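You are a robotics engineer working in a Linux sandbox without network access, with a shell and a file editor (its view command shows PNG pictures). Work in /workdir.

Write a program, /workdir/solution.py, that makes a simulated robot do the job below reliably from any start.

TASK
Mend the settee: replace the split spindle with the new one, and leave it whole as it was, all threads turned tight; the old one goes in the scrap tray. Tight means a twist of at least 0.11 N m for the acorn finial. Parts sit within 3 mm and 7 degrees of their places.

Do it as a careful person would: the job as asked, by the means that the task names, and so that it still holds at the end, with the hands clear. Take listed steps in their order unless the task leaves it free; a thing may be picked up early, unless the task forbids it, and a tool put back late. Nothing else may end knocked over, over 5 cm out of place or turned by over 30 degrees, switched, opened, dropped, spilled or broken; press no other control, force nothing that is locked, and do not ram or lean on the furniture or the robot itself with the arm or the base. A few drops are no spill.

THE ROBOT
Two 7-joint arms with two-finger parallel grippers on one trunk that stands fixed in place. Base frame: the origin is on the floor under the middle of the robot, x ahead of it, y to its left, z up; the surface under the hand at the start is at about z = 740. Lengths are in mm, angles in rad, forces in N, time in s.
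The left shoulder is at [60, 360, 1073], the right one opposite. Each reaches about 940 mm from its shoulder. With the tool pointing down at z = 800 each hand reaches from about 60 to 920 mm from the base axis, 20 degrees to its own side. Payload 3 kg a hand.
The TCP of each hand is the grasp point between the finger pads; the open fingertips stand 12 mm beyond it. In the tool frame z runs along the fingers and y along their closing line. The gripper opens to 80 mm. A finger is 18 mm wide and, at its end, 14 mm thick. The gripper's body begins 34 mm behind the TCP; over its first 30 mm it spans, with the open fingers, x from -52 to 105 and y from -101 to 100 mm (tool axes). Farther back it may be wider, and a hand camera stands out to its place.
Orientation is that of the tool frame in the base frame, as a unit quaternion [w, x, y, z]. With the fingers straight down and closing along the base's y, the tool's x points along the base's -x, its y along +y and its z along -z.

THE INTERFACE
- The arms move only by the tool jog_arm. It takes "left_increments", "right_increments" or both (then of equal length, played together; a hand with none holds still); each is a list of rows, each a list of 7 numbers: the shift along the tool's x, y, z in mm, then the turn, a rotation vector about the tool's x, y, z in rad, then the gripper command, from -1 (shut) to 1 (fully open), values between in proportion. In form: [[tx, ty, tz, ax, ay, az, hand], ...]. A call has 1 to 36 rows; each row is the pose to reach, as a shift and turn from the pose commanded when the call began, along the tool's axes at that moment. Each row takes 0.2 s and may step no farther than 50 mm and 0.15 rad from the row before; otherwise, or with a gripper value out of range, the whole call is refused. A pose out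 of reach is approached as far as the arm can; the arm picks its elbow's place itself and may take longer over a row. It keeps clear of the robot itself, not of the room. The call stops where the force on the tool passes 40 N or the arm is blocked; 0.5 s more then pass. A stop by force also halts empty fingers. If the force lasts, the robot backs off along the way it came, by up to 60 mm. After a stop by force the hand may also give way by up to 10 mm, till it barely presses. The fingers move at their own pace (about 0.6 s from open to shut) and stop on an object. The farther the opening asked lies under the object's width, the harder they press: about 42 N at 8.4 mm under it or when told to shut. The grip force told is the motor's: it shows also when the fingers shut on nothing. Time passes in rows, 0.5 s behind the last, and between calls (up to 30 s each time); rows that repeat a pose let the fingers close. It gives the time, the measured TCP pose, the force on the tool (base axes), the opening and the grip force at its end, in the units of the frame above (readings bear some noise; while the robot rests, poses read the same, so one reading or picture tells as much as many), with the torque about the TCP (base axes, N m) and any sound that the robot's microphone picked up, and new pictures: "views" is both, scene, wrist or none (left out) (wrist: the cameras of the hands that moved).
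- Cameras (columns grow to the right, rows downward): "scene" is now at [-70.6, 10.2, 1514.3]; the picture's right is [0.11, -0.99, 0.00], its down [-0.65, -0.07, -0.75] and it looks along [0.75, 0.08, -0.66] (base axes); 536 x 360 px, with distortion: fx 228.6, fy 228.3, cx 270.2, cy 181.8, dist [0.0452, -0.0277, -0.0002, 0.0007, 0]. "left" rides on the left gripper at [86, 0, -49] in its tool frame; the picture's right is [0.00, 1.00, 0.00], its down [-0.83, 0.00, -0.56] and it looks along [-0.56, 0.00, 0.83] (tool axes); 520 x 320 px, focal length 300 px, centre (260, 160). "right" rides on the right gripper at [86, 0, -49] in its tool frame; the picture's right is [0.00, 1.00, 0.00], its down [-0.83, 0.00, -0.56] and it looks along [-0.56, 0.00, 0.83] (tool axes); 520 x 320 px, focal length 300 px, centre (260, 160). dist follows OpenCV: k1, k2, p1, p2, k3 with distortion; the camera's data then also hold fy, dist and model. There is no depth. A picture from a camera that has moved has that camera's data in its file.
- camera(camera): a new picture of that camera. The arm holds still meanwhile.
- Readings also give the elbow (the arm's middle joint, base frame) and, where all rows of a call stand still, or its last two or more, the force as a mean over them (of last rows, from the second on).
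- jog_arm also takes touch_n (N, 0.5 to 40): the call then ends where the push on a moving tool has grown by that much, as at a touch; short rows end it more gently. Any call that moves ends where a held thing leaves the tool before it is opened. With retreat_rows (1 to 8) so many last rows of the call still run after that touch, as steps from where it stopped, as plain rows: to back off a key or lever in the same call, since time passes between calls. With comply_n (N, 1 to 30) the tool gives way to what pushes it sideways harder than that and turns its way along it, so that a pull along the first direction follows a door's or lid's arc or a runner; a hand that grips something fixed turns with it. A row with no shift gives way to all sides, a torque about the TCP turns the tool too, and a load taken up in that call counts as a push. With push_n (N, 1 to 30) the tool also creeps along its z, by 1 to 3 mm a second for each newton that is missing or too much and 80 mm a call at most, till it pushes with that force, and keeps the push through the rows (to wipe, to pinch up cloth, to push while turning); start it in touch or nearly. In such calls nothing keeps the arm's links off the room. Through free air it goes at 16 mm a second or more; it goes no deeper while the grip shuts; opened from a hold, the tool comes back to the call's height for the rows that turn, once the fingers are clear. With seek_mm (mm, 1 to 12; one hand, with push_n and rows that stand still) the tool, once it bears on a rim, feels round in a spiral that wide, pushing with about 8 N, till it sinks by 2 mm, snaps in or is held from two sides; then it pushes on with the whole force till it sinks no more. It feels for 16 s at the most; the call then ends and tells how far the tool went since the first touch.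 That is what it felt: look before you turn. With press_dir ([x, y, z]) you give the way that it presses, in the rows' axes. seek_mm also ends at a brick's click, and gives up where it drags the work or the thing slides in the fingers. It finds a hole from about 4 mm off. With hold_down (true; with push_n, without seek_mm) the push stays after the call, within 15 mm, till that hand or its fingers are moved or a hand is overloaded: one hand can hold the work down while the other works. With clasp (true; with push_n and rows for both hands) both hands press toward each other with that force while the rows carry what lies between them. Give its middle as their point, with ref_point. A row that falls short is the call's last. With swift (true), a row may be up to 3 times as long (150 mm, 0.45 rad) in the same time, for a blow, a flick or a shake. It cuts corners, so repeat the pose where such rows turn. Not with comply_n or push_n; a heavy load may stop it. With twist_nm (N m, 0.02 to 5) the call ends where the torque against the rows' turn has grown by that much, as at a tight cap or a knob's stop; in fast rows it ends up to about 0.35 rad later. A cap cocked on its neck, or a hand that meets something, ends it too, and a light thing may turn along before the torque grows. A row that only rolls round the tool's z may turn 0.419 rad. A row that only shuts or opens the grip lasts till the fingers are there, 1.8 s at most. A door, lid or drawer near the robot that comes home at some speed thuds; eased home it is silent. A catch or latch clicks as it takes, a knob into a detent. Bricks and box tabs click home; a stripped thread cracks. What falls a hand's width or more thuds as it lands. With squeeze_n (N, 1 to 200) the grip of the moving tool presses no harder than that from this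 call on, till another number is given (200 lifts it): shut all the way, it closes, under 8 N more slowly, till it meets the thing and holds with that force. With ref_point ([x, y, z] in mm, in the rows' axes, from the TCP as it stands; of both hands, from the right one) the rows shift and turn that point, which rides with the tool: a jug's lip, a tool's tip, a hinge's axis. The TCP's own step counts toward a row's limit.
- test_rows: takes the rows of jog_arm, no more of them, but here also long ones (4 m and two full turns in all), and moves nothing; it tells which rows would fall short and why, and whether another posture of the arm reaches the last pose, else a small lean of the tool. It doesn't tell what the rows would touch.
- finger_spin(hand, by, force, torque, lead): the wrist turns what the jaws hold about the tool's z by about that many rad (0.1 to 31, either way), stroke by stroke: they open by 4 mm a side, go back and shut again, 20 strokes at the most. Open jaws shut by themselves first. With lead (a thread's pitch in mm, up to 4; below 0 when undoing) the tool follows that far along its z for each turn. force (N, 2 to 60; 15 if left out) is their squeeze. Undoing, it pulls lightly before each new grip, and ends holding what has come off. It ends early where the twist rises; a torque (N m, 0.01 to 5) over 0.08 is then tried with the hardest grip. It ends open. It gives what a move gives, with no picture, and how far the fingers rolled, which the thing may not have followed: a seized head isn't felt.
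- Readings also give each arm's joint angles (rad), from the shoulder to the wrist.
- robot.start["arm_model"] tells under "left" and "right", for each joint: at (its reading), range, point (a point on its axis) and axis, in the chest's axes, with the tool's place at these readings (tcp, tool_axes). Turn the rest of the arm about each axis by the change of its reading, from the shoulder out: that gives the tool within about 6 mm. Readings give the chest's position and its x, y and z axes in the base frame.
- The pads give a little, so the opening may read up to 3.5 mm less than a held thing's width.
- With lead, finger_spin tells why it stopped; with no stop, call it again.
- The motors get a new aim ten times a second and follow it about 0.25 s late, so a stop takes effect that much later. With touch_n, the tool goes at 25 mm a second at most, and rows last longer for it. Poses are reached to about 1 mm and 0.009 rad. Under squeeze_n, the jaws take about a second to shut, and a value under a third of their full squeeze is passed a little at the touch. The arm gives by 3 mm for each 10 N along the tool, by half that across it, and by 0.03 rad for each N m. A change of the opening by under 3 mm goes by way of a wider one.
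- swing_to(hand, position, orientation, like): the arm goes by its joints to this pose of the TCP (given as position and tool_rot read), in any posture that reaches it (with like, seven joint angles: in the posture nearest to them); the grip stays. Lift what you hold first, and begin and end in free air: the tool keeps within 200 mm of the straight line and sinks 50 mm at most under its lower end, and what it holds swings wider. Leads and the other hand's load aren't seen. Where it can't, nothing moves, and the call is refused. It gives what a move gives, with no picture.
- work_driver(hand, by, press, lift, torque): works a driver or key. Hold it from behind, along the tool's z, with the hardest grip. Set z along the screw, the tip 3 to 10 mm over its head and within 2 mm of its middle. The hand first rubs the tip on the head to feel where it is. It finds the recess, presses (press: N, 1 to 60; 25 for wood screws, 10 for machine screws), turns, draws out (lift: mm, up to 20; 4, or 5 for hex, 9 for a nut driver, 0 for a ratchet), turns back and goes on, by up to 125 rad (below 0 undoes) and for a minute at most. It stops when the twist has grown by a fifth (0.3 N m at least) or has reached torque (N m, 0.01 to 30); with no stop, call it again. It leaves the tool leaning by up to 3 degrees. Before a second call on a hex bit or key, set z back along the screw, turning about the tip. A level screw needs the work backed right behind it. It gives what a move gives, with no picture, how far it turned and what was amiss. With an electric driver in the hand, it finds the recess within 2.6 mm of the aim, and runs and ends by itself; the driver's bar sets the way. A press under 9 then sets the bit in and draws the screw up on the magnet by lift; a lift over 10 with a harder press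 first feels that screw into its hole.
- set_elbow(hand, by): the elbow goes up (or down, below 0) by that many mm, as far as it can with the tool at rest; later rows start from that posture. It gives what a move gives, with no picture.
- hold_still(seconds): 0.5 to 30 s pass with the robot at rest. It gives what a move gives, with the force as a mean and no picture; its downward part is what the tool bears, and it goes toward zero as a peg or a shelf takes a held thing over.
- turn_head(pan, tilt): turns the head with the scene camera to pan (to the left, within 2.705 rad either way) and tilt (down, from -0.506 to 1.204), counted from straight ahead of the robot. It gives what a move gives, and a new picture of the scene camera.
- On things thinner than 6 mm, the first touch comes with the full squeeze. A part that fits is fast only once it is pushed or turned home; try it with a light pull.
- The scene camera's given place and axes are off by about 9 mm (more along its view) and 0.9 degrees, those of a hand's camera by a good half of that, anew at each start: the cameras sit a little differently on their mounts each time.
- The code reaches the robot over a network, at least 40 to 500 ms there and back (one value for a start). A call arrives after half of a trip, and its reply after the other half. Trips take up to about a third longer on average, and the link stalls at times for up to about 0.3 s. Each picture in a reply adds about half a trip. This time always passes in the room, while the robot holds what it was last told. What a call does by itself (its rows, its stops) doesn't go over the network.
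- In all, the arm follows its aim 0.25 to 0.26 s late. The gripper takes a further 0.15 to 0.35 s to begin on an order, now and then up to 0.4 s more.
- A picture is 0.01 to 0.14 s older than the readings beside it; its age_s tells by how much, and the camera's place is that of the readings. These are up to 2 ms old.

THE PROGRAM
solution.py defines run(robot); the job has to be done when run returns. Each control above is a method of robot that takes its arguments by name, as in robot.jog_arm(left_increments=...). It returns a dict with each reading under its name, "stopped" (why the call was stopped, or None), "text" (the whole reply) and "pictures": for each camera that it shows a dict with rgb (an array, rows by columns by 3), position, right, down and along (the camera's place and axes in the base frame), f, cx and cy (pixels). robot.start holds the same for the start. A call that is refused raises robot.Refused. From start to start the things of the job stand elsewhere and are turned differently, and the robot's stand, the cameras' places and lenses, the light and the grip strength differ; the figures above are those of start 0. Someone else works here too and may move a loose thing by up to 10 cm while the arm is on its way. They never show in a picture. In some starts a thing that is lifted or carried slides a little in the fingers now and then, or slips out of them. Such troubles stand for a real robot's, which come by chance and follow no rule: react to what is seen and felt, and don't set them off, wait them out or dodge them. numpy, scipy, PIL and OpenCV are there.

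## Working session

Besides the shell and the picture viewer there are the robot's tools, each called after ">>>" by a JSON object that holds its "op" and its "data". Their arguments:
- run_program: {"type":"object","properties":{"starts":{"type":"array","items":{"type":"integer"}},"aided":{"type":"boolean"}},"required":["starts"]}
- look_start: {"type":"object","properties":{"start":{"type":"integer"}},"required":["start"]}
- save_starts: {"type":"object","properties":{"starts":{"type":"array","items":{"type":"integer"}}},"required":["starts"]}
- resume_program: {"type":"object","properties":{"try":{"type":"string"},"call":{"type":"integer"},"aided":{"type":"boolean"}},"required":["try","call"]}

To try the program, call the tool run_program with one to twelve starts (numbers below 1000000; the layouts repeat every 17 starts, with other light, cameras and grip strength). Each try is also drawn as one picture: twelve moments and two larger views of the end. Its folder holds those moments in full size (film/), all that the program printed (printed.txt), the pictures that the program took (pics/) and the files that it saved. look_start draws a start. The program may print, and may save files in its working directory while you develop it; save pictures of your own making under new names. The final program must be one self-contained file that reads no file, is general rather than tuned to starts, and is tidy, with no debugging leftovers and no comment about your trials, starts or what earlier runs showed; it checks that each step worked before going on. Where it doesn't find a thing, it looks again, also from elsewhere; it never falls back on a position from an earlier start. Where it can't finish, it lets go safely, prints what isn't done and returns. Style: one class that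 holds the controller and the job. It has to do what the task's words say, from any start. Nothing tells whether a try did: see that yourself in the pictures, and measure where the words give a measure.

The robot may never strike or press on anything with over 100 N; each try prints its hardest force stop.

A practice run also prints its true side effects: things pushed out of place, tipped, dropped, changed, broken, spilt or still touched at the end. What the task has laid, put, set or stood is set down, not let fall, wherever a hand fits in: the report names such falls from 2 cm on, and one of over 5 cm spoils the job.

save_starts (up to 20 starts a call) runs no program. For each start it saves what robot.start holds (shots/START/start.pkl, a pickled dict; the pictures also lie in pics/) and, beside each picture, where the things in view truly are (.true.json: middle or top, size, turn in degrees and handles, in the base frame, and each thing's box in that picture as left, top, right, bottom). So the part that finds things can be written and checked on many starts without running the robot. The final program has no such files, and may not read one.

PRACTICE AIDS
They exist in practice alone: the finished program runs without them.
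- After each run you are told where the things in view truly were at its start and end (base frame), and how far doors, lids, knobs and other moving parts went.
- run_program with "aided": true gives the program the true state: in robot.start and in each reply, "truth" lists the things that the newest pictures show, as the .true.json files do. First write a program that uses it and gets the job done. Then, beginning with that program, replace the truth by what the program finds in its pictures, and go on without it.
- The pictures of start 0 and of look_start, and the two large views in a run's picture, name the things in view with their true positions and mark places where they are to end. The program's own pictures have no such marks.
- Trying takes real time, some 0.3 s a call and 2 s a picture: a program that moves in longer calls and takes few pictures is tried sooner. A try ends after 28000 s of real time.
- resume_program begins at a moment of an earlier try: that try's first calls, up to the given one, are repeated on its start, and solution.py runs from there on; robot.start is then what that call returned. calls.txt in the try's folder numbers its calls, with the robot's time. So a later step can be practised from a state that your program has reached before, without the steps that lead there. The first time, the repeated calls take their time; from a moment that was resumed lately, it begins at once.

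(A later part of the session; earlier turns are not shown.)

```bash
cd /workdir; cat src/a_head.py src/b_geom.py src/c_model.py
```

```text
"""Mend the settee: swap its split arm spindle for the new one.

One finial is eased and the other taken off.  That frees the arm rest to be lifted off the
split spindle and swung aside on its post, with the bobbin and the crest rail left in place.
The spindles are swapped, and the same steps are then taken backwards.

Parts are located by fitting a 3-D model of them to the colour edges in the hand cameras'
pictures; the same fit calibrates those cameras.  Lengths are in mm and angles in rad.
"""
from collections import Counter, namedtuple
from functools import lru_cache, partial
from itertools import chain, compress, product

import cv2
import numpy as np
from numpy.linalg import inv, norm
from scipy import ndimage
from scipy.sparse.csgraph import dijkstra
from scipy.spatial.transform import Rotation

# ---------------------------------------------------------------------------- geometry

UP = np.array([0.0, 0.0, 1.0])
COMPASS = np.arange(16) * np.pi / 8


def unit(v):
    v = np.asarray(v, float)
    return v / norm(v, axis=-1, keepdims=True)


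def wrap(angle):
    return (angle + np.pi) % (2 * np.pi) - np.pi


def heading_of(v):
    return np.arctan2(v[1], v[0])


def turn(x=0.0, y=0.0, z=0.0):
    """The rotation matrix of a rotation vector."""
    return cv2.Rodrigues(np.array([x, y, z], float))[0]


def frame(position=(0, 0, 0), R=np.eye(3)):
    T = np.eye(4)
    T[:3, :3], T[:3, 3] = R, position
    return T


def nudge(six):
    """The pose change given by a shift and a rotation vector."""
    return frame(six[:3], turn(*six[3:]))


def change(start, end):
    """The shift and rotation vector that lead from one pose to another, in the first's axes."""
    T = inv(start) @ end
    return np.concatenate([T[:3, 3], Rotation.from_matrix(T[:3, :3]).as_rotvec()])


def apply(T, points):
    return np.asarray(points, float) @ T[:3, :3].T + T[:3, 3]


def raised(T, height):
    return frame(T[:3, 3] + height * UP, T[:3, :3])


def backed(T, distance):
    """A tool pose drawn back along its fingers."""
    return T @ frame(-distance * UP)


def tool_at(position, heading, lean=0.0):
    """A tool pose with the fingers down, leant so that they point towards the heading."""
    return frame(position, turn(z=heading) @ turn(y=np.pi - lean))


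def upright_over(grasp, place, heading):
    """The tool pose that holds a thing upright at a place, with the hand on a heading."""
    return frame(place, turn(z=heading + np.pi / 2 - heading_of(grasp[:3, 1]))) @ grasp


def descents(poses):
    """For each tool pose, the run of poses that leads straight down to it."""
    return [[raised(pose, height) for height in (60, 25, 0)] for pose in poses]


def lattice(*axes):
    return np.array(np.meshgrid(*axes, indexing="ij"), float).reshape(len(axes), -1).T


def places_around(centre, span, step):
    """Points on a level square grid."""
    offsets = np.arange(-span, span + 0.1, step)
    return centre + lattice(offsets, offsets, [0])


def cheapest_way(costs, passable):
    """The cheapest chain of passable legs from node 0 to node 1, as its nodes; None if none."""
    costs = costs.copy()
    while True:
        totals, previous = dijkstra(costs, indices=0, return_predecessors=True)
        if totals[1] == np.inf:
            return None
        way = [1]
        while way[0] != 0:
            way.insert(0, int(previous[way[0]]))
        shut = [leg for leg in zip(way, way[1:]) if not passable(*sorted(leg))]
        if not shut:
            return way
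        for a, b in shut:
            costs[a, b] = costs[b, a] = np.inf


def ring(radius, height=0.0, count=12):
    a = np.arange(count) * 2 * np.pi / count
    return np.column_stack([radius * np.cos(a), radius * np.sin(a), np.full(count, height)])


# ---------------------------------------------------------------------------- the parts

Shape = namedtuple("Shape", "rings low high rounding holds")
Piece = namedtuple("Piece", "name shape paint pose")
BLUE, PLAIN, WARM, HIDDEN = 1, 0, -1, 9     # the first three: the sign of blue minus red


def lathe(*profile):
    """A turned shape, from (height, radius) pairs."""
    z, r = np.array(profile, float).T
    rings = np.array([ring(radius, height, 24) for height, radius in profile])
    return Shape(rings, rings.min((0, 1)), rings.max((0, 1)), r.max(),
                 lambda P: np.hypot(P[..., 0], P[..., 1]) <= np.interp(P[..., 2], z, r))


def plank(x, y, z, cut=0.0):
    """A box over three ranges, with its upright corners cut off by so much."""
    (x0, x1), (y0, y1) = sorted(x), sorted(y)
    corners = [(x0, y0), (x1, y0), (x1, y1), (x0, y1)]
    if cut:
        corners = [(x0 + cut, y0), (x1 - cut, y0), (x1, y0 + cut), (x1, y1 - cut),
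                   (x1 - cut, y1), (x0 + cut, y1), (x0, y1 - cut), (x0, y0 + cut)]
    rings = np.array([[(*corner, height) for corner in corners] for height in z], float)
    return Shape(rings, rings.min((0, 1)), rings.max((0, 1)), cut,
                 lambda P: np.minimum(P[..., 0] - x0, x1 - P[..., 0])
                 + np.minimum(P[..., 1] - y0, y1 - P[..., 1]) >= cut)


def parts(shape, paint, places=((0, 0, 0),), R=np.eye(3)):
    return [(shape, paint, frame(place, R)) for place in places]


def spindle(paint):
    body = lathe((-23, 7.5), (-19.2, 7.5), (-15.8, 6), (-6, 9.5), (6, 9.5), (15.8, 6),
                 (19.2, 7.5), (23, 7.5))
    return (parts(body, paint) + parts(lathe((-34, 2.6), (-32.5, 4), (-23, 4)), WARM)
            + parts(lathe((23, 4), (32.5, 4), (34, 2.6)), WARM))


# The settee's origin lies under the middle of its seat; x runs to its right, y to its back.
SIDES = {"left": -1, "right": 1}
SEAT_HALF, SEAT_TOP, TENON, PITCH = np.array([122, 56]), 84, 11, 1.25
LEG = lathe((0, 6), (40, 10.7), (51, 7.4), (57.5, 9.7), (68, 9.7))
STUB = lathe((0, 8.3), (3.6, 8.3), (7, 6.4), (14, 10.6), (21.5, 11), (39, 6.4), (42.5, 8.4),
             (46, 8.4))
ROD = lathe((0, 5.9), (4, 5.9), (8, 4.8), (39, 7.9), (69, 7.9), (100, 4.8), (104, 5.9), (108, 5.9))
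BOBBIN = lathe((0, 9), (3.7, 9), (7.5, 6.9), (18.4, 9.9), (31.6, 9.9), (42.5, 6.9), (46.3, 9),
               (50, 9))
FINIAL = lathe((-20, 10.5), (-16, 10.5), (-12.4, 8.6), (-7.5, 14), (4.3, 14), (15, 3))
FINIAL_TILTS = (0, np.pi / 2, 2.36)     # it can rest on its foot, its belly or its cone
PARTS = {
    "settee": parts(plank((-122, 122), (-56, 56), (68, SEAT_TOP)), BLUE)
    + parts(LEG, BLUE, lattice([-100, 100], [-42, 42], [0]))
    + parts(lathe((-42, 3.9), (42, 3.9)), BLUE, lattice([-100, 100], [0], [36]), turn(x=np.pi / 2))
    + parts(lathe((-100, 3.9), (100, 3.9)), BLUE, [(0, 0, 36)], turn(y=np.pi / 2))
    + parts(ROD, BLUE, lattice([-63, -21, 21, 63], [40], [SEAT_TOP]))
    + parts(STUB, BLUE, lattice([-105, 105], [40], [SEAT_TOP]))
    + parts(lathe((130, 4), (222, 4)), PLAIN, lattice([-105, 105], [40], [0])),
    "crest rail": parts(plank((-127, 127), (-11, 11), (-11, 11)), BLUE),
    "split spindle": spindle(PLAIN),
    "new spindle": spindle(BLUE),
    "scrap tray": parts(plank((-65, 65), (-2, 2), (0, 26)), HIDDEN, lattice([0], [-48, 48], [0]))
    + parts(plank((-2, 2), (-50, 50), (0, 26)), HIDDEN, lattice([-63, 63], [0], [0])),
}
SEATS = {"crest rail": frame((0, 40, 203))}     # where each part sits on the whole settee
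for word, sign in SIDES.items():
    for kind, made_of, y, z in (
            ("spindle", spindle(BLUE), -40, 107),
            ("arm rest", parts(plank((-13, 13), (-96, 16), (-6, 6), 7), BLUE), 40, 136),
            ("bobbin", parts(BOBBIN, WARM), 40, 142),
            ("finial", parts(FINIAL, WARM), 40, 234)):
        PARTS[f"{word} {kind}"] = made_of
        SEATS[f"{word} {kind}"] = frame((105 * sign, y, z))

# Marks are groups of (cue, weight, points): what a thing's pictures should show, and where.
SETTEE_MARKS = (
    ("blue", 1.0, np.vstack([lattice([-100, -35, 35, 100], [-40, 25], [80]),
                             lattice([-110, -55, 0, 55, 110], [40], [203]),
                             lattice([-63, -21, 21, 63], [40], [140]),
                             lattice([-105, 105], [-35, 10], [136])])),
    ("yellow", 0.8, lattice([-105, 105], [40], [167, 230])),
    ("blue", -0.5, np.vstack([lattice([-150, 150], [-40, 40], [76]),
                              lattice([-70, 70], [-85, 85], [76])])))
TRAY_RIM = np.vstack([lattice(np.linspace(-50, 50, 6), [-45, 45], [18]),
                      lattice([-60, 60], np.linspace(-35, 35, 5), [18])])
TRAY_MARKS = (("dark", 1.0, TRAY_RIM), ("dark", -0.5, TRAY_RIM[::2] * (1.4, 1.5, 0)),
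              ("dark", -0.4, lattice([-25, 25], [-10, 10], [4])))
SHEET, SHEET_LEAN = plank((0, 150), (-240, 240), (-100, 310)), frame(R=turn(y=0.52))
SHEET_FOOT = lattice([0], np.linspace(-195, 195, 14), [0])
SHEET_MARKS = (("paper", 0.7, apply(SHEET_LEAN, SHEET_FOOT + 8 * UP)),
               ("paper", 0.3, apply(SHEET_LEAN, lattice([0], [-200, -100, 0, 100, 200], [60, 140, 220]))),
               ("paper", -0.8, SHEET_FOOT - (9, 0, 0)), ("paper", -0.2, lattice([5], [-230, 230], [0])))
SPOT_MARKS = (("bare", 1.0, np.vstack([ring(12, count=4), ring(35), ring(60, count=16), ring(100)])),)
CLUTTER_MARKS = (("wood", 1.0, ring(8, 5, 6)),)
SPINDLE_CORE = np.vstack([lattice([0], [0], [-20, -11, 11, 20]), ring(6, count=4)])
SPINDLE_HALO = np.vstack([ring(17, -15, 6), ring(17, 15, 6), lattice([0], [0], [-42, 42])])
SPINDLE_TIPS = lattice([0], [0], [-31, -27, 27, 31])
NEW_MARKS = (("blue", 1.0, SPINDLE_CORE), ("blue", -0.7, SPINDLE_HALO), ("wood", 0.3, SPINDLE_TIPS))
SPLIT_MARKS = (("wood", 1.0, SPINDLE_TIPS), ("wood", -0.7, SPINDLE_HALO),
               ("wood", -0.7, SPINDLE_CORE), ("blue", -0.5, SPINDLE_CORE), ("dark", 0.3, SPINDLE_CORE))
FINIAL_MARKS = (("yellow", 1.0, np.vstack([ring(8, -18, 4), ring(11, -2, 6), [(0, 0, 11)]])),
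                ("yellow", -0.7, np.vstack([ring(20, -2, 8), ring(13, 14, 4), ring(6, -26, 3)])))
MARKS = {"new spindle": NEW_MARKS, "split spindle": SPLIT_MARKS,
         "left finial": FINIAL_MARKS, "right finial": FINIAL_MARKS}
```

```bash
cd /workdir; cat src/d_vision.py src/e_arm.py
```

```text
# ---------------------------------------------------------------------------- pictures

View = namedtuple("View", "camera rgb tone cues pose focal centre dist blinds")


def colour_cues(rgb):
    """Maps, from 0 to 1, of what is blue, yellow, bare wood, paper, a dark line or plain table."""
    rgb = cv2.GaussianBlur(rgb, (0, 0), 0.7) + 8
    greyish = np.ptp(rgb, axis=2) < 0.3 * rgb.max(2)
    cast = np.median(unit(rgb[greyish]), axis=0) if greyish.any() else np.ones(3)
    red, green, blue = np.moveaxis(rgb / cast, 2, 0)
    chroma = (blue - red) / (blue + red)
    light = rgb.mean(2)
    bright = np.log(light / np.median(light))
    shade = 1 - light / cv2.morphologyEx(light, cv2.MORPH_CLOSE, np.ones((17, 17)))
    cues = {"blue": (chroma - 0.07) / 0.09,
            "yellow": np.minimum(-chroma - 0.25, (green - blue) / (green + blue) - 0.17) / 0.1,
            "wood": (-chroma - 0.08) / 0.12,
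            "paper": np.minimum(bright / 0.5, 2 - np.abs(chroma) / 0.08),
            "dark": shade / 0.5,
            "bare": 2 - np.max([np.abs(chroma) / 0.06, shade / 0.12, np.abs(bright) / 0.45], axis=0)}
    return {name: np.clip(cue, 0, 1).astype(np.float32) for name, cue in cues.items()}


def make_view(camera, picture, blinds=()):
    """A picture with its camera's data; blinds are pieces that block the sight."""
    rgb = picture["rgb"].astype(np.float32)
    axes = np.column_stack([picture["right"], picture["down"], picture["along"]])
    return View(camera, rgb, rgb[..., 2] - rgb[..., 0], colour_cues(rgb),
                frame(picture["position"], Rotation.from_matrix(axes).as_matrix()),
                np.array([picture["f"], picture.get("fy", picture["f"])]),
                np.array([picture["cx"], picture["cy"]]) - 0.5,
                np.array(picture.get("dist", np.zeros(5)), float), list(blinds))


def project(view, points):
    """The pixels of points; those behind the camera fall far outside the picture."""
    local = (np.asarray(points, float) - view.pose[:3, 3]) @ view.pose[:3, :3]
    flat = local[..., :2] / np.maximum(local[..., 2:], 1e-3)
    if view.dist.any():
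        r2 = np.minimum((flat ** 2).sum(-1, keepdims=True), 2.5)
        flat = flat * (1 + view.dist[0] * r2 + view.dist[1] * r2 ** 2 + view.dist[4] * r2 ** 3)
    return flat * view.focal + view.centre


def rays(view, pixels):
    """The directions in which pixels look."""
    flat = (np.asarray(pixels, float).reshape(-1, 2) - view.centre) / view.focal
    if view.dist.any():
        flat = cv2.undistortPoints(flat[:, None], np.eye(3), view.dist)[:, 0]
    return np.column_stack([flat, np.ones(len(flat))]) @ view.pose[:3, :3].T


def in_picture(view, pixels, border=0):
    rows, columns = view.tone.shape
    return ((pixels >= border) & (pixels <= np.array([columns, rows]) - 1 - border)).all(-1)


def sample(image, pixels):
    return ndimage.map_coordinates(image, [pixels[..., 1], pixels[..., 0]], order=1, mode="nearest")


def first_hits(eye, ways, pieces):
    """For each ray, the number of the piece that it meets first (or -1), and how far along."""
    which, depth = np.full(len(ways), -1), np.full(len(ways), np.inf)
    for number, piece in enumerate(pieces):
        R = piece.pose[:3, :3]
        local = ways @ R + 1e-12
        start = np.broadcast_to((eye - piece.pose[:3, 3]) @ R, local.shape)
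        a, b = (piece.shape.low - start) / local, (piece.shape.high - start) / local
        enter, leave = np.minimum(a, b).max(1), np.maximum(a, b).min(1)
        near = np.flatnonzero((enter < leave) & (enter > 0) & (enter < depth))
        along = enter[near, None] + (leave - enter)[near, None] * np.linspace(0, 1, 20)
        inside = piece.shape.holds(start[near, None] + along[..., None] * local[near, None])
        met = np.where(inside, along, np.inf).min(1)
        nearer = met < depth[near]
        which[near[nearer]], depth[near[nearer]] = number, met[nearer]
    return which, depth


@lru_cache(None)
def body_of(name):
    return vertices([Piece(name, *part) for part in PARTS[name]])


def right_way_up(name, grasp):
    """A grasp on a part; the end of a spindle that is nearer the fingertips counts as its foot."""
    return frame(R=turn(x=np.pi)) @ grasp if "spindle" in name and grasp[2, 2] > 0 else grasp


def attitudes(name):
    """How a turned part can rest on a level surface: the height of its origin, and its turn."""
    tilts, headings = (FINIAL_TILTS, COMPASS) if "finial" in name else ((0, np.pi / 2), COMPASS / 2)
    turns = [np.eye(3)] + [turn(z=a) @ turn(y=tilt) for tilt, a in product(tilts[1:], headings)]
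    return [(-(body_of(name) @ R[2]).min(), R) for R in turns]


def touchdowns(name, grasp, ways):
    """Tool poses, one for each (heading, lean), in which a held part touches down on the origin."""
    poses = [tool_at((0, 0, 0), *way) for way in ways]
    bodies = [apply(pose @ inv(grasp), body_of(name)) for pose in poses]
    return np.array([frame(-np.append(body.mean(0)[:2], body[:, 2].min())) @ pose
                     for pose, body in zip(poses, bodies)])


def vertices(pieces):
    return np.vstack([apply(piece.pose, piece.shape.rings.reshape(-1, 3)) for piece in pieces])


def covered(view, pieces):
    """A mask of the pixels that the pieces and the view's blinds cover, with a small margin."""
    mask = np.zeros(view.tone.shape, np.uint8)
    for piece in list(pieces) + view.blinds:
        corners = vertices([piece])
        if ((corners - view.pose[:3, 3]) @ view.pose[:3, 2]).min() > 1:
            hull = cv2.convexHull(np.clip(project(view, corners), -9e3, 9e3).astype(np.int32))
            cv2.fillConvexPoly(mask, hull, 1)
    return cv2.dilate(mask, np.ones((9, 9))) > 0


def sweep(views, marks, places, turns, known=()):
    """The best score of the marks at each place, and the turn that gives it.

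    Pixels covered by the known pieces have no say.
    """
    sums = np.zeros((2, len(marks), len(turns), len(places)), np.float32)
    for view in views:
        free = np.pad(~covered(view, known), 1)
        for m, (cue, _, points) in enumerate(marks):
            maps = np.array([np.pad(view.cues[cue], 1) * free, free])
            for t, R in enumerate(turns):
                pixels = project(view, places + (points @ R.T)[:, None]) + 1.5
                column, row = np.clip(pixels, 0, np.array(free.shape[::-1]) - 1).astype(int).T
                sums[:, m, t] += maps[:, row, column].mean(2)
    scores = np.tensordot([weight for _, weight, _ in marks], sums[0] / (sums[1] + 0.3), 1)
    return scores.max(0), np.array(turns)[scores.argmax(0)]


def peaks(views, marks, places, turns, known=(), count=1):
    """The best scores of a sweep, well apart from each other, each with its pose."""
    scores, best_turns = sweep(views, marks, places, turns, known)
    found = []
    for _ in range(count):
        k = scores.argmax()
        found.append((scores[k], frame(places[k], best_turns[k])))
        scores[norm(places - places[k], axis=1) < 50] = -np.inf
    return found


def rim_edges(piece, eye):
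    """The mesh edges that lie on a piece's outline, as pairs of vertex numbers."""
    rings = piece.shape.rings
    eye = (eye - piece.pose[:3, 3]) @ piece.pose[:3, :3]
    normals = np.cross(np.roll(rings, -1, 1)[:-1] - rings[:-1], rings[1:] - rings[:-1])
    faces = np.vstack([eye[2] < rings[:1, :, 2], ((eye - rings[:-1]) * normals).sum(-1) > 0,
                       eye[2] > rings[-1:, :, 2]])
    number = np.arange(rings[..., 0].size).reshape(rings.shape[:2])
    around = faces[:-1] != faces[1:]
    upward = (faces != np.roll(faces, 1, 1))[1:-1]
    return np.vstack([np.column_stack([number[around], np.roll(number, -1, 1)[around]]),
                      np.column_stack([number[:-1][upward], number[1:][upward]])])


def outline(view, pieces, spacing=2.5):
    """Points on the model's visible colour edges.

    Each has its mesh edge, its share along that, its pixel, the outward normal there,
    the number of its piece, and the sign of the step in tone from outside to inside.
    """
    eye = view.pose[:3, 3]
    starts = np.cumsum([0] + [piece.shape.rings[..., 0].size for piece in pieces])
    found = [rim_edges(piece, eye) + start for piece, start in zip(pieces, starts)]
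    edges = np.vstack(found)
    owner = np.repeat(np.arange(len(pieces)), [len(part) for part in found])
    corners = vertices(pieces)
    span = np.diff(project(view, corners[edges]), axis=1)[:, 0]
    total = np.cumsum(np.minimum(norm(span, axis=1), 900))
    marks = np.arange(spacing / 2, total[-1], spacing)
    k = np.searchsorted(total, marks)
    share = ((total[k] - marks) / np.diff(total, prepend=0)[k])[:, None]
    pixels = project(view, corners[edges[k, 0]] * share + corners[edges[k, 1]] * (1 - share))
    keep = in_picture(view, pixels, 4)
    k, share, pixels = k[keep], share[keep], pixels[keep]
    normals = unit(span[k]) @ [[0, 1], [-1, 0]]
    beside = pixels + np.array([-3.0, -0.8, 0.8, 3.0])[:, None, None] * normals
    scene = list(pieces) + view.blinds
    hits = first_hits(eye, rays(view, beside), scene)[0].reshape(4, -1)
    flip = hits[1] != owner[k]
    normals[flip], hits[:, flip] = -normals[flip], hits[::-1, flip]
    paint = np.array([piece.paint for piece in scene] + [PLAIN])[hits]
    keep = ((hits[1] == owner[k]) & (paint[1] != paint[2]) & (paint != HIDDEN).all(0)
            & (paint[0] == paint[1]) & (paint[2] == paint[3]))
    return (edges[k][keep], share[keep], pixels[keep], normals[keep], owner[k][keep],
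            np.sign(paint[1] - paint[2])[keep])


def edge_offsets(view, pixels, normals, signs, reach):
    """How far out along each normal the expected step in tone lies, and how strong it is."""
    steps = np.arange(-reach - 3, reach + 3.1, 0.5)
    line = pixels[:, None] + steps[:, None] * normals[:, None]
    across = (normals @ [[0, 1], [-1, 0]])[:, None]
    tone = sum(sample(view.tone, line + side * across) for side in (-1, 0, 1)) / 3
    slope = -2 * signs[:, None] * ndimage.gaussian_filter1d(tone, 1.6, axis=1, order=1)
    merit = slope * np.exp(-0.5 * (steps / reach) ** 2)
    k = merit[:, 6:-6].argmax(1) + 6
    before, peak, after = (slope[np.arange(len(k)), k + side] for side in (-1, 0, 1))
    nudge = np.clip(0.5 * (before - after) / np.minimum(before - 2 * peak + after, -1e-6), -1, 1)
    real = peak + 0.05 * np.abs(peak) >= np.maximum(before, after)
    return steps[k] + 0.5 * nudge, np.where(real, peak, 0)


Fit = namedtuple("Fit", "x found expected")


def fit_model(build, spread, reaches):
    """Find the numbers x, each within about its spread of 0, for which the model matches.

    build(x) gives the pieces and the views.  The result counts, for each name of a piece,
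    the outline points that were expected and those that were found.
    """
    def misfits(x):
        pieces, views = build(x)
        corners, out = vertices(pieces), []
        for view, (edges, share, normals, seen) in zip(views, matches):
            points = corners[edges[:, 0]] * share + corners[edges[:, 1]] * (1 - share)
            out.append(((project(view, points) - seen) * normals).sum(1))
        return np.concatenate(out)

    x = np.zeros(len(spread))
    for reach in reaches:
        (pieces, views), matches, strengths, names = build(x), [], [], []
        for view in views:
            edges, share, pixels, normals, owner, signs = outline(view, pieces)
            offset, strength = edge_offsets(view, pixels, normals, signs, reach)
            matches.append((edges, share, normals, pixels + offset[:, None] * normals))
            strengths.extend(strength)
            names.extend(pieces[number].name for number in owner)
        trust = np.clip((np.array(strengths) - 2.5) / 8, 0, 1)
        for _ in range(3):
            miss = misfits(x)
            slopes = np.column_stack([misfits(x + 0.01 * step) - miss
                                      for step in np.diag(spread)]) / 0.01
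            weight = trust / (1 + (miss / (0.3 * reach)) ** 2) / (0.5 * reach) ** 2
            x = x - spread * np.linalg.solve((slopes.T * weight) @ slopes + np.eye(len(x)),
                                             slopes.T @ (weight * miss) + x / spread)
    good = (np.array(strengths) > 3.5) & (np.abs(misfits(x)) < 1.5)
    return Fit(x, Counter(name for name, found in zip(names, good) if found), Counter(names))


def match(fit, *names):
    """The share of the named things' outline that was found."""
    return sum(fit.found[name] for name in names) / (sum(fit.expected[name] for name in names) + 5)


# ---------------------------------------------------------------------------- the arms

HANDS = ("left", "right")
CAMERA_AT, CAMERA_DIP = np.array([86.0, 0.0, -49.0]), 0.9725    # the dip with the fingers down
PALM = np.vstack([lattice([-14, 14], np.linspace(-89, 89, 11), [-48, -70, -91], [14]),
                  lattice([-39], [-6, 6], [-52, -72], [13]),
                  lattice([0], [-62, 62], [-128], [34]),
                  [(90, 0, -58, 24), (55, 0, -65, 20), (0, 0, -135, 50), (0, 0, -210, 55)]])
FINGER = np.array([(-3, 7, 5, 7), (3, 7, 5, 7), (0, 9, -6, 10), (0, 12, -17, 12), (0, 14, -28, 13)])
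HAND_BULK = (plank((-12, 12), (-55, 55), (-34, 12)), plank((-52, 112), (-30, 30), (-110, -34)),
             plank((-30, 30), (-103, 103), (-165, -34)), lathe((-330, 65), (-100, 65)))
TRUNK = plank((-300, 95), (-320, 320), (0, 1120))
HAND_SWEEP = lathe((-300, 120), (12, 120))      # the room that a hand needs to roll in


def other_hand(hand):
    return HANDS[hand == "left"]


def hand_balls(opening):
    """Balls (x, y, z, radius) that cover a hand, in its tool frame."""
    finger = FINGER + (0, opening / 2, 0, 0)
    return np.vstack([PALM, finger, finger * (1, -1, 1, 1)])


def balls_of(pieces):
    """Balls that cover turned pieces."""
    return np.array([(*apply(piece.pose, (0, 0, z)), r) for piece in pieces
                     for r, _, z in piece.shape.rings[:, 0]]).reshape(-1, 4)


def gaps(centres, radii, pieces):
    """How far each ball stays from the nearest piece."""
    nearest = np.full(centres.shape[:-1], np.inf)
    for piece in pieces:
        low, high, rounding = piece.shape.low, piece.shape.high, piece.shape.rounding
        out = np.abs(apply(inv(piece.pose), centres) - (low + high) / 2) - (high - low) / 2
        aside = norm(np.maximum(out[..., :2] + rounding, 0), axis=-1) - rounding
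        nearest = np.minimum(nearest, np.hypot(np.maximum(aside, 0), np.maximum(out[..., 2], 0)))
    return nearest - radii


def hand_gaps(poses, opening, pieces):
    """How far a hand stays from some pieces, in each of some tool poses."""
    balls = hand_balls(opening)
    return np.array([gaps(apply(pose, balls[:, :3]), balls[:, 3], pieces).min() for pose in poses])


def hand_pieces(pose):
    return [Piece("hand", shape, HIDDEN, pose) for shape in HAND_BULK]


def viewpoint(target, distance, heading, dip):
    """The tool pose whose camera looks at a point along a heading, so far below the horizon."""
    along = turn(z=heading) @ (np.cos(dip), 0, -np.sin(dip))
    return tool_at(target - distance * along, heading, CAMERA_DIP - dip) @ frame(-CAMERA_AT)


def rolls(angle, lead, grip):
    """Rows that roll the tool about its z and go along it by the lead with each turn."""
    return [[0, 0, lead * a / (2 * np.pi), 0, 0, a, grip]
            for a in np.linspace(0, angle, int(abs(angle) / 0.415) + 2)[1:]]


def forward(model, q):
    """Joint points, joint axes and tool poses for a batch of joint angles (chest frame)."""
    R, t = np.tile(np.eye(3), (len(q), 1, 1)), np.zeros((len(q), 3))
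    points, axes = [], []
    for j, (point, axis) in enumerate(zip(np.array(model["point"]), unit(model["axis"]))):
        points.append(R @ point + t)
        axes.append(R @ axis)
        R = R @ Rotation.from_rotvec(np.outer(q[:, j] - model["at"][j], axis)).as_matrix()
        t = points[-1] - R @ point
    tools = np.tile(np.eye(4), (len(q), 1, 1))
    tools[:, :3, :3], tools[:, :3, 3] = R @ np.array(model["tool_axes"]).T, R @ model["tcp"] + t
    return np.stack(points, 1), np.stack(axes, 1), tools


def inverse(model, poses):
    """Elbow-up joint angles for a batch of tool poses (chest frame), and their ease.

    The ease is the angle left to the nearest limit or singular posture; -1 out of reach.
    """
    low, high = np.array(model["range"]).T
    bearing = heading_of((poses[:, :3, 3] - model["point"][0]).T)
    heading = heading_of(poses[:, :2, 1].T) - np.pi / 2
    sense, middle = np.sign(model["axis"][0][2]), (low[6] + high[6]) / 2
    q = np.tile([0.0, 0.2, 0.0, 1.7, 0.0, 1.2, 0.0], (len(poses), 1))
    q[:, 0], q[:, 6] = bearing * sense, middle + wrap((bearing - heading) * sense - middle)
    for step in range(36):
        points, axes, tools = forward(model, q)
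        twist = Rotation.from_matrix(poses[:, :3, :3] @ tools[:, :3, :3].transpose(0, 2, 1))
        error = np.hstack([(poses - tools)[:, :3, 3] / 400, twist.as_rotvec()])
        J = np.concatenate([np.cross(axes, tools[:, None, :3, 3] - points) / 400, axes], 2)
        solver = J @ inv(J.transpose(0, 2, 1) @ J + 1e-3 * np.eye(6))
        pull = -q * [0.0, 0.0, 0.5, 0.0, 0.08, 0.0, 0.0] * (step < 28)
        move = pull + np.einsum("nji,ni->nj", solver, error - np.einsum("nji,nj->ni", J, pull))
        q = np.clip(q + np.clip(move, -0.3, 0.3), low + 0.05, high - 0.05)
    low[3], high[3], low[5] = 0.5, 2.88, 0.12
    ease = np.minimum(q - low, high - q).min(1)
    return q, np.where(norm(error, axis=1) < 3e-3, ease, -1)
```

```bash
cd /workdir; cat src/f_control.py
```

```text
# ---------------------------------------------------------------------------- the job

TABLE = 740.0
HOMES = {hand: tool_at((400, -500 * sign, 1160), 0.85 * sign) for hand, sign in SIDES.items()}
HOVER = 60          # the hand waits this far from a grasp while it takes its last look
CLUTTER = 40        # the height allowed for things on the table that are not in the model
BERTH = 28          # the room kept around everything while travelling
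REACH = 775         # from the shoulder, with the fingers straight down over a finial
WOUND = 2.55        # the wrist rolls this far to either side in a stroke
TIGHT = 0.135       # N m, with a margin over the twist that the finials need
LOAD = 1.0          # N, far more than a loose part weighs and less than one end of the settee
ATTEMPTS = 6        # at each step
SWUNG = 0.9         # the arm rest stands aside by this angle
BYPASS = np.array([(*(corner * (SEAT_HALF + margin)), height)       # ways round the settee
                   for corner in lattice([-1, 0, 1], [-1, 0, 1]) if corner.any()
                   for margin, height in ((60, 285), (90, 205), (150, 145))])

# Spreads: how far a thing may be from where it is thought to be (shifts, then turns).
SLID = (6, 6, 0, 0, 0, 0.04)
RISEN = (0, 0, 3, 0, 0, 0)
HINGED = (0.5, 0.5, 2, 0.05, 0.02, 0.1)
MOUNT = (4, 4, 4, 0.01, 0.01, 0.01)


class Mender:
    """The controller of both arms, a model of the things on the table, and the job."""

    def __init__(self, robot):
        self.robot, self.now = robot, robot.start
        self.arms = robot.start["arm_model"]
        self.aims = {hand: self.tool(hand) for hand in HANDS}
        self.grips = {hand: 1.0 for hand in HANDS}
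        self.hand = "right"         # the one that is at work
        self.holder = None          # the other one, while it holds the settee down
        self.table = TABLE
        self.poses = {f"{camera} camera": np.eye(4) for camera in ("scene", *HANDS)}
        self.parents = {}           # for each known thing: "settee", a hand, or None for the table
        self.sign = 0               # the side of the split spindle
        self.arm_rest = self.bobbin = self.finial = self.far_finial = self.socket = None
        self.first_place = None     # where the settee belongs
        self.failures = 0           # of the step under way; each makes the choices more varied
        self.chance = np.random.default_rng(0)
        self.sheet = []             # the instruction sheet behind the work, as an obstacle

    # ------------------------------------------------------------------------ moving

    def call(self, control, **arguments):
        self.now = getattr(self.robot, control)(**arguments)
        return self.now["stopped"]

    def tool(self, hand):
        w, x, y, z = self.now[f"{hand}_tool_rot"]
        return frame(self.now[f"{hand}_position"], Rotation.from_quat([x, y, z, w]).as_matrix())

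    def opening(self, hand):
        return self.now[f"{hand}_opening"]

    def chest(self):
        return frame(self.now["chest position"], np.transpose(self.now["chest axes"]))

    def from_shoulder(self, hand, point):
        return point - apply(self.chest(), self.arms[hand]["point"][0])

    def solve(self, hand, poses):
        return inverse(self.arms[hand], inv(self.chest()) @ np.reshape(poses, (-1, 4, 4)))

    def play(self, rows, **options):
        """Run rows of the working hand; False if they were stopped or fell short."""
        hand = self.hand
        stopped = self.call("jog_arm", **{f"{hand}_increments": np.array(rows).tolist()}, **options)
        arrived = not stopped and "out of reach" not in self.now["text"]
        self.aims[hand] = self.aims[hand] @ nudge(rows[-1][:6]) if arrived else self.tool(hand)
        self.grips[hand] = rows[-1][6]
        return arrived

    def glide(self, *poses, step=30, **options):
        """Move the tool in straight lines through the poses; False if it was stopped."""
        path = [self.aims[self.hand]]
        for pose in poses:
            start, move = path[-1], change(path[-1], pose)
            count = int(max(norm(move[:3]), norm(move[3:]) * 250) / step) + 1
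            path += [start @ nudge(move * k / count) for k in range(1, count + 1)]
        return all(self.play([[*change(self.aims[self.hand], pose), self.grips[self.hand]]
                              for pose in path[first:first + 36]], **options)
                   for first in range(1, len(path), 36))

    def settle(self, pose):
        """Move to a pose, and work off what the arm falls short by."""
        for _ in range(4):
            if not self.glide(pose, step=15):
                raise RuntimeError("the hand was stopped on its way")
            error = change(pose, self.tool(self.hand))
            if norm(error[:3]) < 0.6 and norm(error[3:]) < 0.006:
                return
            self.aims[self.hand] = pose @ nudge(0.6 * error)

    def grip(self, opening):
        self.play([[0, 0, 0, 0, 0, 0, opening / 40 - 1]])

    def wrist(self):
        """How far the wrist is rolled about the tool's z, from the middle of its range."""
        model = self.arms[self.hand]
        sense = np.sign(np.dot(model["axis"][6], model["tool_axes"][2]))
        return sense * (self.now[f"{self.hand}_joint angles"][6] - np.mean(model["range"][6]))

    def roll(self, angle, lead=PITCH, **options):
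        """Turn the shut fingers clockwise, following a thread; False if that was stopped."""
        return self.play(rolls(angle, lead, -1), **options)

    def regrip(self, wrist):
        """Loosen the fingers round a finial, wind the wrist to an angle, and shut them again."""
        rows = [[0, 0, 0, 0, 0, 0, 0]] + rolls(wrist - self.wrist(), 0, 0)
        if not self.play(rows + [[*rows[-1][:6], -1]]) or not 23 < self.opening(self.hand) < 30:
            raise RuntimeError("the fingers did not close on the finial")

    def room(self, hand, q, balls, obstacles):
        """The tool poses at some joint angles, and the gap of each ball of the hand and forearm."""
        points, axes, tools = forward(self.arms[hand], q)
        forearm = np.hstack([np.linspace(points[:, 3], points[:, 5], 5, axis=1),
                             points[:, 5:6] + axes[:, 5:6] * [[-78], [78]]])
        forearm, tools = apply(self.chest(), forearm), self.chest() @ tools
        centres = balls[:, :3] @ tools[:, :3, :3].transpose(0, 2, 1) + tools[:, None, :3, 3]
        return tools, gaps(np.hstack([centres, forearm]), np.append(balls[:, 3], [65] * 4 + [56, 52, 52]), obstacles)

    def rate(self, hand, options, opening, costs, without=(), clutter=0, least=1.5, switch=0.2):
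        """The costs of options, each a run of tool poses; infinite where the hand can't follow."""
        options = np.array(options)
        count, length = options.shape[:2]
        q, ease = self.solve(hand, options)
        ease = ease.reshape(count, length).min(1)
        smooth = (np.abs(np.diff(q.reshape(count, length, 7), axis=1)) < 1.3).all((1, 2))
        able = (ease > 0.12) & smooth
        effort = np.full(count, np.inf)
        if able.any():
            gap = self.room(hand, q[np.repeat(able, length)], hand_balls(opening),
                            self.obstacles(hand, without, clutter))[1].reshape(able.sum(), -1)
            tight = (np.clip(1 - gap / (least + 20), 0, 1) ** 3).sum(1) / length
            strain = np.clip(1 - ease[able] / 0.6, 0, 1) ** 2
            effort[able] = np.where(gap.min(1) > least, tight + 3 * strain, np.inf)
        across = np.maximum(SIDES[hand] * options[:, -1, 1, 3] - 100, 0) / 150
        return (costs + effort + across + switch * (hand != self.hand)
                + 0.4 * self.failures * self.chance.random(count))

    def choose(self, options, opening, costs=0.0, hands=None, **limits):
        """Put the hand to work that has the cheapest option, and give that option's number."""
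        hands = hands or self.free_hands()
        totals = np.array([self.rate(hand, options, opening, costs, **limits) for hand in hands])
        if not np.isfinite(totals).any():
            raise RuntimeError("no hand can get there")
        which, number = np.unravel_index(totals.argmin(), totals.shape)
        self.use(hands[which])
        return number

    def waypoints(self, goal):
        """The tool's pose, a goal, and poses that the journey between them may pass through."""
        ends, settee = [self.tool(self.hand), goal], self.poses.get("settee", np.eye(4))
        poses = ends + [tool_at((480, -150 * SIDES[self.hand], 1170), 0)]
        for end in ends:
            level = np.array([end[:3, 3] - settee[:3, 3], -self.from_shoulder(self.hand, end[:3, 3])])
            poses += [frame(distance * way) @ end for distance in (50, 130, 250)
                      for way in (UP, -end[:3, 2], *unit(unit(level * (1, 1, 0)) + UP))]
        if not self.held():
            return poses + [HOMES[self.hand]]
        return poses + [frame(place, end[:3, :3]) for end in ends for place in apply(settee, BYPASS)]

    def carry_costs(self, starts, ends):
        """The risk in carrying a part between places: far, high and over the settee are worse."""
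        way = apply(inv(self.where("settee")), np.linspace(starts, ends, 20))
        over = (np.abs(way[..., :2]) < SEAT_HALF + 28).all(-1)
        return norm(ends - starts, axis=-1) / 200 * (way[..., 2] / 150 + 8 * over).mean(0)

    def route(self, goal):
        """Joint angles and tool poses to swing through, clear of everything, up to a goal."""
        hand, poses = self.hand, np.array(self.waypoints(goal))
        held = [piece._replace(pose=inv(poses[0]) @ piece.pose) for piece in self.pieces(self.held())]
        balls = np.vstack([hand_balls(self.opening(hand)), balls_of(held)])
        obstacles = self.obstacles(hand, self.held(), CLUTTER)
        q, ease = self.solve(hand, poses)
        if ease[1] < 0:
            raise RuntimeError("the place is out of reach")
        q[0] = self.now[f"{hand}_joint angles"]
        margins = self.room(hand, q, balls, obstacles)[1].min(1) - 2
        usable = (np.arange(len(q)) < 2) | ((ease > 0.1) & (margins > margins[:2].min().clip(max=BERTH)))
        poses, q, needs = poses[usable], q[usable], np.minimum(margins[usable], BERTH)
        needs[2:] = BERTH

        @lru_cache(None)
        def leg(a, b):
            way = np.linspace(q[a], q[b], int(np.abs(q[a] - q[b]).max() / 0.05) + 8)
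            tools, gap = self.room(hand, way, balls, obstacles)
            return tools[:, :3, 3], gap.min(1)

        def passable(widening, berth, a, b):
            path, gap = leg(a, b)
            need = np.minimum(needs[a] + widening * norm(path - path[0], axis=1),
                              needs[b] + widening * norm(path - path[-1], axis=1))
            bulge = norm(path - np.linspace(path[0], path[-1], len(path)), axis=1).max()
            return ((gap >= np.minimum(need, berth)).all() and bulge < 180
                    and path[:, 2].min() > path[[0, -1], 2].min() - 35)

        places = poses[:, :3, 3]
        costs = norm(q[:, None] - q, axis=2) + norm(places[:, None] - places, axis=2) / 200 + 1
        if held:
            costs += self.carry_costs(places[:, None], places)
        for widening, berth in ((0.08, BERTH), (0.025, BERTH), (0, BERTH), (0, BERTH / 2)):
            way = cheapest_way(costs, partial(passable, widening, berth))
            if way:
                return [(q[k], poses[k]) for k in way[1:]]
        raise RuntimeError("there is no free way for the arm")

    def go(self, goal):
        """Travel to a pose in free air."""
        if (np.abs(change(self.tool(self.hand), goal)) < (1, 1, 1, 0.01, 0.01, 0.01)).all():
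            return
        for q, pose in self.route(goal):
            x, y, z, w = Rotation.from_matrix(pose[:3, :3]).as_quat().tolist()
            stopped = self.call("swing_to", hand=self.hand, position=pose[:3, 3].tolist(),
                                orientation=[w, x, y, z], like=q.tolist())
            self.aims[self.hand] = self.tool(self.hand)
            if stopped:
                raise RuntimeError(stopped)

    def free_hands(self):
        return [self.hand] if self.holder or self.held() else HANDS

    def use(self, hand):
        """Change over to a hand, if the other one is free to go home."""
        if hand != self.hand and hand in self.free_hands():
            self.go(HOMES[self.hand])
            self.hand = hand

    # ------------------------------------------------------------------------ the model

    def base_of(self, parent, poses):
        return self.tool(parent) if parent in HANDS else poses.get(parent, np.eye(4))

    def where(self, name, poses=None):
        poses = poses or self.poses
        return self.base_of(self.parents[name], poses) @ poses[name]

    def note(self, name, pose, parent=None):
        """Record a thing's pose (base frame), and what it moves with."""
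        self.poses[name], self.parents[name] = inv(self.base_of(parent, self.poses)) @ pose, parent

    def held(self):
        return [name for name, parent in self.parents.items() if parent == self.hand]

    def fitted(self):
        return ["settee"] + [name for name, parent in self.parents.items() if parent == "settee"]

    def pieces(self, names, poses=None):
        places = {name: self.where(name, poses) for name in names}
        return [Piece(name, shape, paint, place @ offset) for name, place in places.items()
                for shape, paint, offset in PARTS[name]]

    def others(self, names, poses=None):
        return self.pieces([name for name in self.parents if name not in names], poses)

    def obstacles(self, hand, without=(), clutter=0):
        """The known things, the table, the trunk, the other hand and the unknown room around."""
        wide, tall = (-3000, 3000), (0, self.table + 255)
        blocks = [TRUNK, plank(wide, wide, (0, self.table + clutter) if self.parents else tall)]
        if self.parents:
            corners = vertices(self.others([]))
            low, high = corners.min(0), corners.max(0)
            blocks.append(plank((high[0] + (160 if self.sheet else 75), 3000), wide, tall))
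            for margin, heights in ((200, (0, self.table + 110)), (400, tall)):
                blocks += [plank(wide, (high[1] + margin, 3000), heights),
                           plank(wide, (-3000, low[1] - margin), heights)]
        other = self.tool(other_hand(hand)) if hand == self.hand else HOMES[self.hand]
        return (self.others(without) + self.sheet + hand_pieces(other)
                + [Piece("room", block, HIDDEN, np.eye(4)) for block in blocks])

    # ------------------------------------------------------------------------ looking

    def picture(self, camera=None):
        camera = camera or self.hand
        picture, blinds = self.robot.camera(camera=camera)["pictures"][camera], []
        if camera in HANDS:
            half = self.opening(camera) / 2
            blinds = [Piece("finger", plank((-12, 12), (side * (half - 2), side * (half + 32)), (-45, 14)),
                            HIDDEN, self.tool(camera)) for side in (-1, 1)]
        if self.holder:
            blinds += hand_pieces(self.tool(other_hand(camera)))
        return make_view(f"{camera} camera", picture, blinds)

    def look(self, target, distance, heading, dip):
        """A picture of a point, from as near to the wished viewpoint as the hand gets."""
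        tweaks = lattice([0, 0.3, 0.7], [0, -0.4, 0.4, -0.9, 0.9, -1.5, 1.5], [0, -0.2, -0.55, 0.25, 0.55])
        poses = [viewpoint(target, distance * (1 + far), heading + aside, np.clip(dip + down, 0.15, 1.5))
                 for far, aside, down in tweaks]
        eyes = np.array([apply(pose, CAMERA_AT) for pose in poses])
        hidden = first_hits(eyes, target - eyes, self.others(self.held()))[1] < 0.8
        costs = np.abs(tweaks) @ (2, 1, 2) + 1.5 * hidden
        self.go(poses[self.choose([[pose] for pose in poses], self.opening(self.hand), costs,
                                  without=self.held(), clutter=CLUTTER, least=BERTH, switch=20)])
        view = self.picture()
        return view._replace(blinds=view.blinds + [piece._replace(paint=HIDDEN)
                                                   for piece in self.pieces(self.held())])

    def look_around(self, target, distance, *angles):
        """Pictures from (heading, dip) pairs, the headings counted from the arm's own bearing."""
        bearing = heading_of(self.from_shoulder(self.hand, target))
        return [self.look(target, distance, bearing + aside, dip) for aside, dip in angles]

    def mounted(self, views, poses=None):
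        return [view._replace(pose=view.pose @ (poses or self.poses)[view.camera]) for view in views]

    def refit(self, views, spreads, reaches=(14, 7, 4, 2)):
        """Correct the poses of things, or the mounts of cameras, by some views."""
        table = np.array(list(spreads.values()), float)
        absent = [name for name in self.held() if name not in spreads]

        def corrected(x):
            moves, poses = np.zeros_like(table), dict(self.poses)
            moves[table > 0] = x
            for name, move in zip(spreads, moves):
                T = poses[name]
                poses[name] = (T @ nudge(move) if self.parents.get(name) == "settee"
                               else frame(T[:3, 3] + move[:3], turn(*move[3:]) @ T[:3, :3]))
            return poses

        def build(x):
            poses = corrected(x)
            return self.others(absent, poses), self.mounted(views, poses)

        fit = fit_model(build, table[table > 0], reaches)
        self.poses = corrected(fit.x)
        return fit

    def likeliest(self, name, poses, views, spread):
        """Put a thing in the pose from which it fits some views best; the first one is favoured."""
        shares = []
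        for pose in poses:
            self.note(name, pose, self.parents[name])
            shares.append(match(self.refit(views, {name: spread}, (5, 2)), name))
        shares[0] += 0.15
        self.note(name, poses[np.argmax(shares)], self.parents[name])

    def search(self, views, marks, places, turns, without, count=1):
        return peaks(self.mounted(views), marks, places, turns,
                     self.others([*without, *self.held()]), count)

    def table_places(self, step):
        places = lattice(np.arange(260, 940, step), np.arange(-520, 520, step), [self.table])
        return places[gaps(places, 0, self.sheet) > 0]

    def overviews(self):
        """Fresh pictures of the whole table, of its parts from other places, and under the settee."""
        for hand in sorted(HANDS, key=lambda hand: hand != self.hand):
            self.use(hand)
            self.go(HOMES[self.hand])
        yield [self.picture(camera) for camera in ("scene", *HANDS)]
        for x, y in ((700, 0), (600, -250), (600, 250), (420, 0)):
            self.use("left" if y > 0 else "right")
            yield self.look_around(np.array([x, y, self.table]), 480, (-0.5, 1.1), (0.5, 1.3))
        if self.parents:
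            yield [self.look_at_settee((0, 0, 15), 330, aside, 0.35) for aside in (-0.6, 0.6, 1.3)]
```

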